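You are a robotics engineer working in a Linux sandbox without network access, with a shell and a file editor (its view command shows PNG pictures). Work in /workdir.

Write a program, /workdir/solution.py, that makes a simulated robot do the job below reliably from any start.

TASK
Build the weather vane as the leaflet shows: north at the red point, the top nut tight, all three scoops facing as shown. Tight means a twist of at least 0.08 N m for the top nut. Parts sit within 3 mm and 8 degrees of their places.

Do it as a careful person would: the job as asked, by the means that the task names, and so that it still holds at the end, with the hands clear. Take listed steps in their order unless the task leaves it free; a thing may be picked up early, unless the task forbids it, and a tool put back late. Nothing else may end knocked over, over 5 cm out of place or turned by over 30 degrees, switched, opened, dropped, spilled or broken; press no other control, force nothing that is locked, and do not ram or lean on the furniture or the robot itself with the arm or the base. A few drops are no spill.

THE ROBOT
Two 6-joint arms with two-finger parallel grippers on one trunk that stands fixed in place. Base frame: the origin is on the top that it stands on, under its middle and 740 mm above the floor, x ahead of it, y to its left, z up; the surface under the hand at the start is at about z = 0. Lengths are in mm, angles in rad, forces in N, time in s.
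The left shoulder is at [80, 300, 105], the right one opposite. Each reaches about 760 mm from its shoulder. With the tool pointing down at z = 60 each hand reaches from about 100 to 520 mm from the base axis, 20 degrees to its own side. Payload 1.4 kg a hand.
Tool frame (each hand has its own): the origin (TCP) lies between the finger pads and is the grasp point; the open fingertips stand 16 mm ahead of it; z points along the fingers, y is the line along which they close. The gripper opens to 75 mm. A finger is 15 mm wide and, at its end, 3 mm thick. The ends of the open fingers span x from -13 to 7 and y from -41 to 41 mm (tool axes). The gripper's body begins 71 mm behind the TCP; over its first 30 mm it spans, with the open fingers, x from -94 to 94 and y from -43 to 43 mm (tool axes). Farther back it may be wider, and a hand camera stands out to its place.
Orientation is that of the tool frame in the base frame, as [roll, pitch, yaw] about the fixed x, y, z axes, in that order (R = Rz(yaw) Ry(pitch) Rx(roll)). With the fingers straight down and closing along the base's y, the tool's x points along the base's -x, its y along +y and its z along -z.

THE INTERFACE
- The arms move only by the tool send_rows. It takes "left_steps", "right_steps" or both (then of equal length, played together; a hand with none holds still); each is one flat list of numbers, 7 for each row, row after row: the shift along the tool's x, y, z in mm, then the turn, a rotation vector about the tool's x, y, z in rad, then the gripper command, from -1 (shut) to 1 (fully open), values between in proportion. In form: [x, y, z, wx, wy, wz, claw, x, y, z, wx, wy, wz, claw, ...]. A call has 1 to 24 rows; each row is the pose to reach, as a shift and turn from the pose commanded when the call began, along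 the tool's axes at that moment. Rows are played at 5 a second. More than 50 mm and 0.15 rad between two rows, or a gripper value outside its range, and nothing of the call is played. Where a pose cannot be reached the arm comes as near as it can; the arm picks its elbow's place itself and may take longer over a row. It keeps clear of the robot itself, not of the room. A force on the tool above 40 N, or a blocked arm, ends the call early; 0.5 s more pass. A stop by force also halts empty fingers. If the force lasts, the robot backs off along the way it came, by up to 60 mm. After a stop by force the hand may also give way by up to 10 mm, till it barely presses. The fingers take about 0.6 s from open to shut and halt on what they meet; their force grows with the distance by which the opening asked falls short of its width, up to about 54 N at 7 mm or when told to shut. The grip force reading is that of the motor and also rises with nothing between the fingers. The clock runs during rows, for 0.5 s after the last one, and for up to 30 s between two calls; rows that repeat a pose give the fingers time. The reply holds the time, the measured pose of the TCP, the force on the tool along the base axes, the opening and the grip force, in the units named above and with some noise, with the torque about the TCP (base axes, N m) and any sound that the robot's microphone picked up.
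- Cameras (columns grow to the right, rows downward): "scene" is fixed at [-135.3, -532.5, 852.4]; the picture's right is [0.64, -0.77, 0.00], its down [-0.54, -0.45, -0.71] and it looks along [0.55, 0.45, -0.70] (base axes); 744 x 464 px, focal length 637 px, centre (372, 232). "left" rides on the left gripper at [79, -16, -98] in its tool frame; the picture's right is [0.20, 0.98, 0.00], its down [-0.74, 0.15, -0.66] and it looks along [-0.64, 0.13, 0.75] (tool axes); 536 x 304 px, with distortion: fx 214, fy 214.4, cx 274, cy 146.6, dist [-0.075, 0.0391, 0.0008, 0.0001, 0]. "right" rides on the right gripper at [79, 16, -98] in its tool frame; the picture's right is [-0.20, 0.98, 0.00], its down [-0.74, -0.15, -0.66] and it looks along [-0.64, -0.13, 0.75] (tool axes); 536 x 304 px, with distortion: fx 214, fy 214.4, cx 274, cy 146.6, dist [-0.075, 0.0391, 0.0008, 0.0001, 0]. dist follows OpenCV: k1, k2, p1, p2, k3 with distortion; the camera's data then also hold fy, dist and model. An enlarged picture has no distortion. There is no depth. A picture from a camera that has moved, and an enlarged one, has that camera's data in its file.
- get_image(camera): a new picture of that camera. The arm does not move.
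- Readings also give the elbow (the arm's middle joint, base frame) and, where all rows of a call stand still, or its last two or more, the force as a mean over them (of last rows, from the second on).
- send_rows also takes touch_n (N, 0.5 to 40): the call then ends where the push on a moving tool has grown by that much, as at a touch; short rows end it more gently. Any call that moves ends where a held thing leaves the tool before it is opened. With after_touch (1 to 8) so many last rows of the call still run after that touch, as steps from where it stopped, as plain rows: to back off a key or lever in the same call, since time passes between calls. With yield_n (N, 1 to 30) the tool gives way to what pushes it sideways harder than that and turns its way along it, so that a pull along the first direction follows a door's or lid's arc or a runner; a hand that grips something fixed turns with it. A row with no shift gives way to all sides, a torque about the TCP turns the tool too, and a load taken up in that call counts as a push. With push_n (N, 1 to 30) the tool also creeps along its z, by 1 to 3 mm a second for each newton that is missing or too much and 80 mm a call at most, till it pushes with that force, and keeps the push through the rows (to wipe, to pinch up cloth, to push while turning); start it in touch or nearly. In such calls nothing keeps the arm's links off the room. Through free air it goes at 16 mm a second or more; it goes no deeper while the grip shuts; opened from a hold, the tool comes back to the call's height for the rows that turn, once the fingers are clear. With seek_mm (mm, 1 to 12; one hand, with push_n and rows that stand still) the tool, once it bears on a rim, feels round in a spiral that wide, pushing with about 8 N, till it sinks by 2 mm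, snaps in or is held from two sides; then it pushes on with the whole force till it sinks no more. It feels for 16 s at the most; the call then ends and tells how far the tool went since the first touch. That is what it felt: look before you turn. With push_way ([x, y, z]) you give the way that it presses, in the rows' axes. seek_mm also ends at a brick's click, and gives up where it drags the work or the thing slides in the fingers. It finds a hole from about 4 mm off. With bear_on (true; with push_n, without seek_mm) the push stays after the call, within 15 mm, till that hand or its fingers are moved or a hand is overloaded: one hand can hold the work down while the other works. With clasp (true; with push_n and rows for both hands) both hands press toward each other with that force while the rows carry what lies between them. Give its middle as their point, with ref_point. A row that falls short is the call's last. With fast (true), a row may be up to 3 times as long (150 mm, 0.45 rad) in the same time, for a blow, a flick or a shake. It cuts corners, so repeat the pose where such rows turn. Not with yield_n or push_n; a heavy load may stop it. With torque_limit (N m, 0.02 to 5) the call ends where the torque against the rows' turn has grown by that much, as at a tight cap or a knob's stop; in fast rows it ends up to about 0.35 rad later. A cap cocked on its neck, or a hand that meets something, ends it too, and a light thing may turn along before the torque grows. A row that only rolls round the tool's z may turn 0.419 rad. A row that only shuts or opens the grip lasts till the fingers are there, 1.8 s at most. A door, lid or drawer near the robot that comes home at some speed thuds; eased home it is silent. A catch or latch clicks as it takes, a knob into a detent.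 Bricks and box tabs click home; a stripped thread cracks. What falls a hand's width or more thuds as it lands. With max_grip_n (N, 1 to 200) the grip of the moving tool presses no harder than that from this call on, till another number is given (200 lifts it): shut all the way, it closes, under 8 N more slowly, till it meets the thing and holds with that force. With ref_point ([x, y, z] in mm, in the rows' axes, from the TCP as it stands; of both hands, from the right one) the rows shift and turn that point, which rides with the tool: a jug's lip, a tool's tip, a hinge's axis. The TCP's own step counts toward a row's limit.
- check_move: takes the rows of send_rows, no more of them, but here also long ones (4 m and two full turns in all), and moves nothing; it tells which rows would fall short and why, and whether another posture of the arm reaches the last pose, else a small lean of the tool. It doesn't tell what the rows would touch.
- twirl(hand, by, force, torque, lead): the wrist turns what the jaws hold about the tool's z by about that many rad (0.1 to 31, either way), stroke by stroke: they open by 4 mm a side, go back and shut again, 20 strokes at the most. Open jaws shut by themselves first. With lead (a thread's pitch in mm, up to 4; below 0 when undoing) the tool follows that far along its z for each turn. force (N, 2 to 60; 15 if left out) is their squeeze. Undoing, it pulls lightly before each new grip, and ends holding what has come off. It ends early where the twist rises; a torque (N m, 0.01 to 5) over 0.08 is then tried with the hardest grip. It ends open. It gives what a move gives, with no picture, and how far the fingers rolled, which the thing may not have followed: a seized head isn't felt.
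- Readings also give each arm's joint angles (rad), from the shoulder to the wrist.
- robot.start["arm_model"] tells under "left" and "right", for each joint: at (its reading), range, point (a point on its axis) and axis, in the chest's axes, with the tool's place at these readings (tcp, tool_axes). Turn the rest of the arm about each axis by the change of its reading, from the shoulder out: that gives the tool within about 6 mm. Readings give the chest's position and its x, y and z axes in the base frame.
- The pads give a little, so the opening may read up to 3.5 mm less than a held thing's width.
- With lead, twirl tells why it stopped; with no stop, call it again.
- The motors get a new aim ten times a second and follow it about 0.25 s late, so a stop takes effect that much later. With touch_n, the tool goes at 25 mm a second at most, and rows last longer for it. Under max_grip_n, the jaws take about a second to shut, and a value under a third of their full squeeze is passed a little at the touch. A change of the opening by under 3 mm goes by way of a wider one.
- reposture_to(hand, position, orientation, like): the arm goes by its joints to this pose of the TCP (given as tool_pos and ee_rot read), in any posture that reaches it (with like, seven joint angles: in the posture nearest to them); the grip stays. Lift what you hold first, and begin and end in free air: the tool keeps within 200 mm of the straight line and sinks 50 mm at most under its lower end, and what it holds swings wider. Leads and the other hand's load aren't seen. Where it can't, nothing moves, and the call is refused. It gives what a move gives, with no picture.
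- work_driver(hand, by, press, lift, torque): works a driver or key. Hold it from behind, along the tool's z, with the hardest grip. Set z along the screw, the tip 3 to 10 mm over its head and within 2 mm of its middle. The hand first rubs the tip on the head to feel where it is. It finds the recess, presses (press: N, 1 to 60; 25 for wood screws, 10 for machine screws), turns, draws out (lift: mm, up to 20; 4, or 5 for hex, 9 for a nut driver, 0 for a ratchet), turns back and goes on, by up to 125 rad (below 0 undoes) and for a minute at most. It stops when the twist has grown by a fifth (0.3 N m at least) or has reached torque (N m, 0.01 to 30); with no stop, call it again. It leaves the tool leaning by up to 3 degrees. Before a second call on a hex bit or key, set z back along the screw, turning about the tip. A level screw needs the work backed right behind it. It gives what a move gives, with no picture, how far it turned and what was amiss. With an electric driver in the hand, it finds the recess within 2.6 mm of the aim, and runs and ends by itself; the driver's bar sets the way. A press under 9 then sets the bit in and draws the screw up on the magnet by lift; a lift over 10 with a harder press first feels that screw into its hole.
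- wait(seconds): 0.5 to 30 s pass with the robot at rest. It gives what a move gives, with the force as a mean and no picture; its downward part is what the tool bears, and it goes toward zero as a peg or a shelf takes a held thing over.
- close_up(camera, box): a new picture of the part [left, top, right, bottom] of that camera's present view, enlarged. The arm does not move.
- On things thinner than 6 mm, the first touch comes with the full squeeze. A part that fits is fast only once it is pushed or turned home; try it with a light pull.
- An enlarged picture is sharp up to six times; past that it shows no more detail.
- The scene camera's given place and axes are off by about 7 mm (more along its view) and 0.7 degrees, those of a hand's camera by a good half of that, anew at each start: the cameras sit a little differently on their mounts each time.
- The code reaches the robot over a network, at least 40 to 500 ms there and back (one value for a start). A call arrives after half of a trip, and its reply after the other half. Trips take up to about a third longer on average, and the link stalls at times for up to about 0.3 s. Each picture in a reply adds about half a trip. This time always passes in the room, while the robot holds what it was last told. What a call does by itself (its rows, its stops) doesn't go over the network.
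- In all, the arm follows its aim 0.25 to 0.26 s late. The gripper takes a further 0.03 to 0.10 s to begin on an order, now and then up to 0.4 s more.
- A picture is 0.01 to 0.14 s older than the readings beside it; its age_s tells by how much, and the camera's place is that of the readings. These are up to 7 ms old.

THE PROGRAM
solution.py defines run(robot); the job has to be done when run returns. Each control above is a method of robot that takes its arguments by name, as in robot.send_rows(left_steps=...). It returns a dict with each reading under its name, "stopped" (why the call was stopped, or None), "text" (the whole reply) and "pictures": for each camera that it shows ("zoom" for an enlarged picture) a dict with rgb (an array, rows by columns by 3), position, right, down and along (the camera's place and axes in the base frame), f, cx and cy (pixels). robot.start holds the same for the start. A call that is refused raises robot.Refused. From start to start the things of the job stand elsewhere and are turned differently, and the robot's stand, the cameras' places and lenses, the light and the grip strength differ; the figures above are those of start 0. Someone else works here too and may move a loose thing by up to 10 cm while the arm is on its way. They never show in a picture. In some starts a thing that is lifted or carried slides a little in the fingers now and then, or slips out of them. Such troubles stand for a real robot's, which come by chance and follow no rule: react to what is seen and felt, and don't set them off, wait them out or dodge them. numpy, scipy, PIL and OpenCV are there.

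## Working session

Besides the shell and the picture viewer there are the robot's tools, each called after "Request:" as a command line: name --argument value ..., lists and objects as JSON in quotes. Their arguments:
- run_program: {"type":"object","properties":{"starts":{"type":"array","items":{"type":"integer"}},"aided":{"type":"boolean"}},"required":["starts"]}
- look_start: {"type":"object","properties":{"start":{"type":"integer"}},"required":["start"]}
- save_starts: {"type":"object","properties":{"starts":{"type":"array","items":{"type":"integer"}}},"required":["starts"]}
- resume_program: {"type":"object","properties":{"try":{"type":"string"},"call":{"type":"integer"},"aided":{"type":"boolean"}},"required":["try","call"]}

Start 0 reads:
clock: 0.0
left_tool_pos: [396.5, 296.2, 116.9]
left_ee_rot: [-3.138, -0.014, 3.142]
left_contact_force: [-0.7, -0.8, 0.4]
left_wrist_torque: [0.02, 0.03, -0.02]
left_grip_width: 74.9
left_gripper_force: 0.1
left_joint angles: [0.009, 0.438, 0.0, 1.323, 1.395, 1.567, 0.009]
left_elbow: [192.1, 299.0, 344.1]
right_tool_pos: [394.7, -297.0, 122.7]
right_ee_rot: [3.138, -0.031, 3.14]
right_contact_force: [0.0, -0.1, -0.2]
right_wrist_torque: [0.02, -0.01, 0.01]
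right_grip_width: 74.9
right_gripper_force: 0.1
right_joint angles: [0.007, 0.449, 0.0, 1.288, 1.436, 1.567, 0.009]
right_elbow: [195.0, -299.1, 343.0]
chest position: [0.0, 0.1, 105.0]
chest axes: [[1.0, 0.0, 0.0], [0.0, 1.0, 0.0], [0.0, 0.0, 1.0]]
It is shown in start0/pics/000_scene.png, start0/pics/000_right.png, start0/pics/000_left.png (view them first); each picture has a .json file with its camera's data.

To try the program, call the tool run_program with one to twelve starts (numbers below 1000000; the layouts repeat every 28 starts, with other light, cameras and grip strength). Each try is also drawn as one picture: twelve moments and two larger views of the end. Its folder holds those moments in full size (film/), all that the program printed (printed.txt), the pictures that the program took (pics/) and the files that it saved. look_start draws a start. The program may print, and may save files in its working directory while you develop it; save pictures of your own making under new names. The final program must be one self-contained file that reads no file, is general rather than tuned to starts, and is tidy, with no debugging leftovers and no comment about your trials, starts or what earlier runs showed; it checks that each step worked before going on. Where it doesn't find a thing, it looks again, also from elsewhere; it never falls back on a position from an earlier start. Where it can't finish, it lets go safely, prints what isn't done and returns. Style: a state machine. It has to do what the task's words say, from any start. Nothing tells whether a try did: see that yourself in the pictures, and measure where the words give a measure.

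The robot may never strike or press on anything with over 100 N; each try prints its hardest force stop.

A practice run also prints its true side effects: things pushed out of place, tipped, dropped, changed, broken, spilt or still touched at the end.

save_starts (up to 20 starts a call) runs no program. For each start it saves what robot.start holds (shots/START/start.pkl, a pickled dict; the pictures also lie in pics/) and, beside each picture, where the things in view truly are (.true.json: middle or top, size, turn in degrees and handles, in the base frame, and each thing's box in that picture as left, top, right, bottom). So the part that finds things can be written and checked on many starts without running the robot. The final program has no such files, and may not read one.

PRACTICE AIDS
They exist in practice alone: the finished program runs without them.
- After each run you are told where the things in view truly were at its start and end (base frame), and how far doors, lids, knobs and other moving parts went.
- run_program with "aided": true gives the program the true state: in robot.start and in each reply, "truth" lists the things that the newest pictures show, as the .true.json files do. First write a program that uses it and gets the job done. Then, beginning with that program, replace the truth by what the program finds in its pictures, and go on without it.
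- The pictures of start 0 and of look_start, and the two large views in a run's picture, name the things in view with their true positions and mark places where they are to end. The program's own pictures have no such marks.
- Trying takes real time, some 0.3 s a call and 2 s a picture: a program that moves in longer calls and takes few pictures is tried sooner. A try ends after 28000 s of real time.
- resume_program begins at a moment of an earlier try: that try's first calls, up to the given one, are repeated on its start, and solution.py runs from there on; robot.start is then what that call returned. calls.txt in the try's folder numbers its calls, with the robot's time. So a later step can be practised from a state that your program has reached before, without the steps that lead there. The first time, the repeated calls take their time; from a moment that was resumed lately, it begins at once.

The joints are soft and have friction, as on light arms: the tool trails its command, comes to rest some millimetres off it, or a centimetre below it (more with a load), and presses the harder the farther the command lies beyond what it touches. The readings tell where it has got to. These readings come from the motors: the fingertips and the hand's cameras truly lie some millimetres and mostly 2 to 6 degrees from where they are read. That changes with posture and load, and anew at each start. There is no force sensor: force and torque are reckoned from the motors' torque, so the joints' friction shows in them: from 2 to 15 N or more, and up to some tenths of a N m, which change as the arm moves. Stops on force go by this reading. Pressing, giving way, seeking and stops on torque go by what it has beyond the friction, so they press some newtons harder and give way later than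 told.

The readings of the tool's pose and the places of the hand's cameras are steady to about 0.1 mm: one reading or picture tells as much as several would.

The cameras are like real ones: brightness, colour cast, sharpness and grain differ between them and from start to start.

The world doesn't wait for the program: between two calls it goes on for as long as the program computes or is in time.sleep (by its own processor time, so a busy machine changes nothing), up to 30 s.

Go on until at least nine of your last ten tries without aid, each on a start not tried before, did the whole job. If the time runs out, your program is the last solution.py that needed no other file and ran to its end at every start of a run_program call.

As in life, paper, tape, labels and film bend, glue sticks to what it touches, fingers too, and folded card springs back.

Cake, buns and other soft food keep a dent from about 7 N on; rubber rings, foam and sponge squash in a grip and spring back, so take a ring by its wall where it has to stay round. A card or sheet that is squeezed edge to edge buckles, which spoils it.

```bash
cd /workdir; ls -laR . | head -50; cat start0/pics/*.json; nproc; free -g; python3 -V
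```

```text
.:
total 16
drwxr-xr-x  4 agent agent 4096 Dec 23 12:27 .
drwxr-xr-x 22 root  root  4096 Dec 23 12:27 ..
drwxr-xr-x  2 agent agent 4096 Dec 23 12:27 pics
drwxr-xr-x  3 agent agent 4096 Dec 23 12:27 start0

./pics:
total 8
drwxr-xr-x 2 agent agent 4096 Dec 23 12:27 .
drwxr-xr-x 4 agent agent 4096 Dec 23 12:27 ..

./start0:
total 12
drwxr-xr-x 3 agent agent 4096 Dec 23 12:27 .
drwxr-xr-x 4 agent agent 4096 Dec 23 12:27 ..
drwxr-xr-x 2 agent agent 4096 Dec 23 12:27 pics

./start0/pics:
total 916
drwxr-xr-x 2 agent agent   4096 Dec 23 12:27 .
drwxr-xr-x 3 agent agent   4096 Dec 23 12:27 ..
-rw-r--r-- 1 agent agent    272 Jan  1  1970 000_left.json
-rw-r--r-- 1 agent agent 208386 Jan  1  1970 000_left.png
-rw-r--r-- 1 agent agent    274 Jan  1  1970 000_right.json
-rw-r--r-- 1 agent agent 217339 Jan  1  1970 000_right.png
-rw-r--r-- 1 agent agent    197 Jan  1  1970 000_scene.json
-rw-r--r-- 1 agent agent 485953 Jan  1  1970 000_scene.png
{"position": [318.2, 279.1, 215.2], "right": [-0.2035, 0.9791, -0.0013], "down": [0.749, 0.1566, 0.6438], "along": [0.6305, 0.1301, -0.7652], "f": 214.0, "cx": 274.0, "cy": 146.6, "fy": 214.4, "dist": [-0.075, 0.0391, 0.0008, 0.0001, 0], "model": "radial", "age_s": 0.035}{"position": [319.1, -281.3, 223.8], "right": [0.2045, 0.9789, -0.0041], "down": [0.7595, -0.156, 0.6315], "along": [0.6176, -0.1322, -0.7753], "f": 214.0, "cx": 274.0, "cy": 146.6, "fy": 214.4, "dist": [-0.075, 0.0391, 0.0008, 0.0001, 0], "model": "radial", "age_s": 0.019}{"position": [-135.3, -532.5, 852.4], "right": [0.6384, -0.7697, 0.0], "down": [-0.5404, -0.4482, -0.7121], "along": [0.5481, 0.4546, -0.7021], "f": 637.4, "cx": 372.0, "cy": 232.0, "age_s": 0.042}2
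               total        used        free      shared  buff/cache   available
Mem:               3           0           3           0           0           3
Swap:              0           0           0
Python 3.13.15
```

View /workdir/start0/pics/000_scene.png

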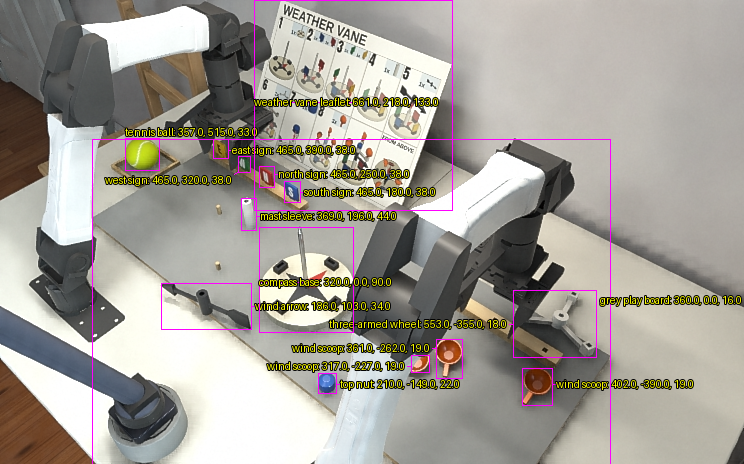

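View /workdir/start0/pics/000_right.png

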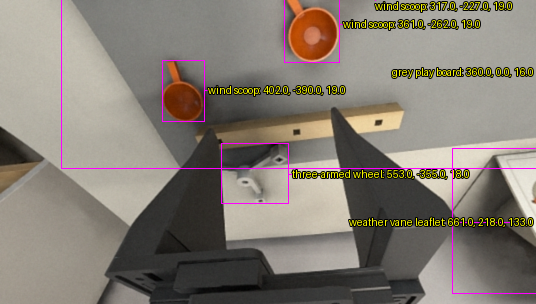

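View /workdir/start0/pics/000_left.png

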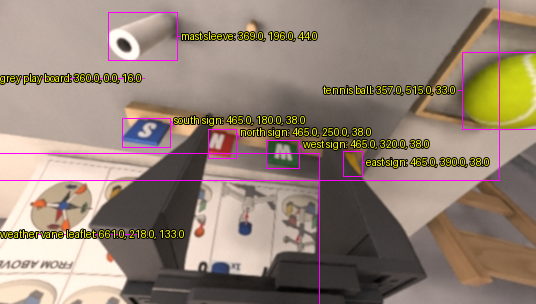

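Request:
save_starts --starts '[0,1,2,3,4,5,6,7,8,9,10,11,12,13,14,15,16,17,18,19]'

```text
shots/0: start.pkl, pics/000_scene.true.json, pics/000_right.true.json, pics/000_left.true.json
shots/1: start.pkl, pics/000_scene.true.json, pics/000_right.true.json, pics/000_left.true.json
shots/2: start.pkl, pics/000_scene.true.json, pics/000_right.true.json, pics/000_left.true.json
shots/3: start.pkl, pics/000_scene.true.json, pics/000_right.true.json, pics/000_left.true.json
shots/4: start.pkl, pics/000_scene.true.json, pics/000_right.true.json, pics/000_left.true.json
shots/5: start.pkl, pics/000_scene.true.json, pics/000_right.true.json, pics/000_left.true.json
shots/6: start.pkl, pics/000_scene.true.json, pics/000_right.true.json, pics/000_left.true.json
shots/7: start.pkl, pics/000_scene.true.json, pics/000_right.true.json, pics/000_left.true.json
shots/8: start.pkl, pics/000_scene.true.json, pics/000_right.true.json, pics/000_left.true.json
shots/9: start.pkl, pics/000_scene.true.json, pics/000_right.true.json, pics/000_left.true.json
shots/10: start.pkl, pics/000_scene.true.json, pics/000_right.true.json, pics/000_left.true.json
shots/11: start.pkl, pics/000_scene.true.json, pics/000_right.true.json, pics/000_left.true.json
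shots/12: start.pkl, pics/000_scene.true.json, pics/000_right.true.json, pics/000_left.true.json
shots/13: start.pkl, pics/000_scene.true.json, pics/000_right.true.json, pics/000_left.true.json
shots/14: start.pkl, pics/000_scene.true.json, pics/000_right.true.json, pics/000_left.true.json
shots/15: start.pkl, pics/000_scene.true.json, pics/000_right.true.json, pics/000_left.true.json
shots/16: start.pkl, pics/000_scene.true.json, pics/000_right.true.json, pics/000_left.true.json
shots/17: start.pkl, pics/000_scene.true.json, pics/000_right.true.json, pics/000_left.true.json
shots/18: start.pkl, pics/000_scene.true.json, pics/000_right.true.json, pics/000_left.true.json
shots/19: start.pkl, pics/000_scene.true.json, pics/000_right.true.json, pics/000_left.true.json
```

Request:
save_starts --starts '[20,21,22,23,24,25,26,27]'

```text
shots/20: start.pkl, pics/000_scene.true.json, pics/000_right.true.json, pics/000_left.true.json
shots/21: start.pkl, pics/000_scene.true.json, pics/000_right.true.json, pics/000_left.true.json
shots/22: start.pkl, pics/000_scene.true.json, pics/000_right.true.json, pics/000_left.true.json
shots/23: start.pkl, pics/000_scene.true.json, pics/000_right.true.json, pics/000_left.true.json
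shots/24: start.pkl, pics/000_scene.true.json, pics/000_right.true.json, pics/000_left.true.json
shots/25: start.pkl, pics/000_scene.true.json, pics/000_right.true.json, pics/000_left.true.json
shots/26: start.pkl, pics/000_scene.true.json, pics/000_right.true.json, pics/000_left.true.json
shots/27: start.pkl, pics/000_scene.true.json, pics/000_right.true.json, pics/000_left.true.json
```

```bash
cd /workdir; ls shots/0 shots/0/pics; cat shots/0/pics/000_scene.true.json; echo; python3 -c "
import pickle
s=pickle.load(open('shots/0/start.pkl','rb'))
for k,v in s.items():
    if k=='pictures':
        for c,p in v.items(): print(c,{a:(b.shape if a=='rgb' else b) for a,b in p.items()})
    else: print(k,':',v)
"; pip list 2>/dev/null
```

```text
shots/0:
pics
start.pkl

shots/0/pics:
000_left.json
000_left.png
000_left.true.json
000_right.json
000_right.png
000_right.true.json
000_scene.json
000_scene.png
000_scene.true.json
{"time_s": 0.0, "things": [{"name": "north sign", "centre": [465.0, 250.0, 38.0], "size": [34.0, 5.0, 46.0], "yaw": -90.0, "tilt": 0, "foot_top_z": [15.0, 61.0], "box": [259, 166, 274, 187]}, {"name": "east sign", "centre": [465.0, 390.0, 38.0], "size": [34.0, 5.0, 46.0], "yaw": -90.0, "tilt": 0, "foot_top_z": [15.0, 61.0], "box": [213, 139, 228, 158]}, {"name": "south sign", "centre": [465.0, 180.0, 38.0], "size": [34.0, 5.0, 46.0], "yaw": -90.0, "tilt": 0, "foot_top_z": [15.0, 61.0], "box": [284, 181, 300, 202]}, {"name": "west sign", "centre": [465.0, 320.0, 38.0], "size": [34.0, 5.0, 46.0], "yaw": -90.0, "tilt": 0, "foot_top_z": [15.0, 61.0], "box": [238, 156, 250, 172]}, {"name": "mast sleeve", "centre": [369.0, 196.0, 44.0], "size": [18.0, 18.0, 65.0], "yaw": -12.0, "tilt": 0, "foot_top_z": [11.0, 76.0], "box": [241, 198, 256, 230]}, {"name": "wind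 arrow", "centre": [186.0, 103.0, 34.0], "size": [178.0, 19.0, 45.0], "yaw": 103.0, "tilt": 0, "foot_top_z": [11.0, 56.0], "box": [161, 283, 251, 329]}, {"name": "three-armed wheel", "centre": [553.0, -355.0, 18.0], "size": [117.0, 135.0, 20.0], "yaw": 7.0, "tilt": 8, "foot_top_z": [-1.0, 38.0], "box": [513, 290, 596, 357]}, {"name": "wind scoop", "centre": [317.0, -227.0, 19.0], "size": [40.0, 20.0, 58.0], "yaw": 78.0, "tilt": 75, "foot_top_z": [1.0, 37.0], "box": [411, 355, 429, 372]}, {"name": "wind scoop", "centre": [361.0, -262.0, 19.0], "size": [40.0, 20.0, 58.0], "yaw": 117.0, "tilt": 75, "foot_top_z": [1.0, 37.0], "box": [436, 339, 462, 378]}, {"name": "wind scoop", "centre": [402.0, -390.0, 19.0], "size": [40.0, 20.0, 58.0], "yaw": 91.0, "tilt": 75, "foot_top_z": [1.0, 37.0], "box": [522, 368, 552, 405]}, {"name": "top nut", "centre": [210.0, -149.0, 22.0], "size": [26.0, 26.0, 22.0], "yaw": -34.0, "tilt": 0, "foot_top_z": [11.0, 33.0], "box": [318, 373, 336, 393]}, {"name": "tennis ball", "centre": [357.0, 515.0, 33.0], "size": [66.0, 66.0, 66.0], "yaw": 96.0, "tilt": 0, "foot_top_z": [0.0, 66.0], "box": [125, 138, 159, 170]}, {"name": "weather vane leaflet", "centre": [661.0, 218.0, 133.0], "size": [420.0, 193.0, 265.0], "yaw": -88.0, "tilt": 0, "foot_top_z": [0.0, 265.0], "box": [254, 0, 452, 210]}, {"name": "grey play board", "centre": [360.0, 0.0, 16.0], "size": [900.0, 350.0, 31.0], "yaw": -90.0, "tilt": 0, "foot_top_z": [0.0, 31.0], "box": [92, 139, 610, 464]}, {"name": "compass base", "centre": [320.0, 0.0, 90.0], "size": [160.0, 160.0, 158.0], "yaw": -90.0, "tilt": 0, "foot_top_z": [11.0, 169.0], "box": [259, 227, 353, 332]}]}
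stopped : None
text : clock: 0.0
left_tool_pos: [396.5, 296.2, 116.9]
left_ee_rot: [-3.138, -0.014, 3.142]
left_contact_force: [-0.7, -0.8, 0.4]
left_wrist_torque: [0.02, 0.03, -0.02]
left_grip_width: 74.9
left_gripper_force: 0.1
left_joint angles: [0.009, 0.438, 0.0, 1.323, 1.395, 1.567, 0.009]
left_elbow: [192.1, 299.0, 344.1]
right_tool_pos: [394.7, -297.0, 122.7]
right_ee_rot: [3.138, -0.031, 3.14]
right_contact_force: [0.0, -0.1, -0.2]
right_wrist_torque: [0.02, -0.01, 0.01]
right_grip_width: 74.9
right_gripper_force: 0.1
right_joint angles: [0.007, 0.449, 0.0, 1.288, 1.436, 1.567, 0.009]
right_elbow: [195.0, -299.1, 343.0]
chest position: [0.0, 0.1, 105.0]
chest axes: [[1.0, 0.0, 0.0], [0.0, 1.0, 0.0], [0.0, 0.0, 1.0]]
clock : 0.0
left_tool_pos : [396.5, 296.2, 116.9]
left_ee_rot : [-3.138, -0.014, 3.142]
left_contact_force : [-0.7, -0.8, 0.4]
left_wrist_torque : [0.02, 0.03, -0.02]
left_grip_width : 74.9
left_gripper_force : 0.1
left_joint angles : [0.009, 0.438, 0.0, 1.323, 1.395, 1.567, 0.009]
left_elbow : [192.1, 299.0, 344.1]
right_tool_pos : [394.7, -297.0, 122.7]
right_ee_rot : [3.138, -0.031, 3.14]
right_contact_force : [0.0, -0.1, -0.2]
right_wrist_torque : [0.02, -0.01, 0.01]
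right_grip_width : 74.9
right_gripper_force : 0.1
right_joint angles : [0.007, 0.449, 0.0, 1.288, 1.436, 1.567, 0.009]
right_elbow : [195.0, -299.1, 343.0]
chest position : [0.0, 0.1, 105.0]
chest axes : [[1.0, 0.0, 0.0], [0.0, 1.0, 0.0], [0.0, 0.0, 1.0]]
scene {'position': array([-135.3, -532.5,  852.4]), 'right': array([ 0.6384, -0.7697,  0.    ]), 'down': array([-0.5404, -0.4482, -0.7121]), 'along': array([ 0.5481,  0.4546, -0.7021]), 'f': 637.4, 'cx': 372.0, 'cy': 232.0, 'age_s': 0.042, 'rgb': (464, 744, 3)}
right {'position': array([ 319.1, -281.3,  223.8]), 'right': array([ 0.2045,  0.9789, -0.0041]), 'down': array([ 0.7595, -0.156 ,  0.6315]), 'along': array([ 0.6176, -0.1322, -0.7753]), 'f': 214.0, 'cx': 274.0, 'cy': 146.6, 'fy': 214.4, 'dist': array([-0.075 ,  0.0391,  0.0008,  0.0001,  0.    ]), 'model': 'radial', 'age_s': 0.019, 'rgb': (304, 536, 3)}
left {'position': array([318.2, 279.1, 215.2]), 'right': array([-0.2035,  0.9791, -0.0013]), 'down': array([0.749 , 0.1566, 0.6438]), 'along': array([ 0.6305,  0.1301, -0.7652]), 'f': 214.0, 'cx': 274.0, 'cy': 146.6, 'fy': 214.4, 'dist': array([-0.075 ,  0.0391,  0.0008,  0.0001,  0.    ]), 'model': 'radial', 'age_s': 0.035, 'rgb': (304, 536, 3)}
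arm_model : {'left': {'at': [0.00785, 0.4386, 0.0, 1.32296, 1.39417, 1.56643, 0.00785], 'range': [[-2.58309, 3.01942], [-1.53589, 2.05949], [0.0, 0.0], [0.03491, 3.05433], [-1.53589, 1.53589], [0.03491, 3.10669], [-2.05949, 2.05949]], 'point': [[60.0, 300.0, -40.9], [80.0, 299.8, 0.0], [80.0, 299.8, 0.0], [192.1, 298.9, 239.0], [444.1, 296.9, 251.5], [482.5, 296.7, 176.9], [442.5, 296.8, 142.2]], 'axis': [[0.0, 0.0, -1.0], [0.0079, 1.0, 0.0], [0.0, 0.0, 0.0], [0.0079, 1.0, 0.0], [0.0079, 1.0, 0.0], [0.9999, -0.0079, -0.0142], [0.0143, 0.0043, 0.9999]], 'slides': [False, False, False, False, False, False, False], 'tcp': [396.6, 296.3, 11.8], 'tool_axes': [[-0.9999, -0.0001, 0.0143], [-0.0001, 1.0, -0.0042], [-0.0143, -0.0043, -0.9999]]}, 'right': {'at': [0.00611, 0.44942, 0.0, 1.28718, 1.43588, 1.56765, 0.0082], 'range': [[-2.58309, 3.01942], [-1.53589, 2.05949], [0.0, 0.0], [0.03491, 3.05433], [-1.53589, 1.53589], [0.03491, 3.10669], [-2.05949, 2.05949]], 'point': [[60.0, -300.0, -40.9], [80.0, -299.9, 0.0], [80.0, -299.9, 0.0], [194.7, -299.1, 237.8], [446.2, -297.6, 256.6], [483.4, -297.4, 181.4], [442.8, -297.5, 147.3]], 'axis': [[0.0, 0.0, 1.0], [-0.0061, 1.0, 0.0], [0.0, 0.0, 0.0], [-0.0061, 1.0, 0.0], [-0.0061, 1.0, 0.0], [-0.9995, -0.0061, 0.0309], [-0.0309, 0.003, -0.9995]], 'slides': [False, False, False, False, False, False, False], 'tcp': [394.8, -297.0, 17.8], 'tool_axes': [[-0.9995, 0.0021, 0.0309], [0.0022, 1.0, 0.0029], [-0.0309, 0.003, -0.9995]]}}
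```

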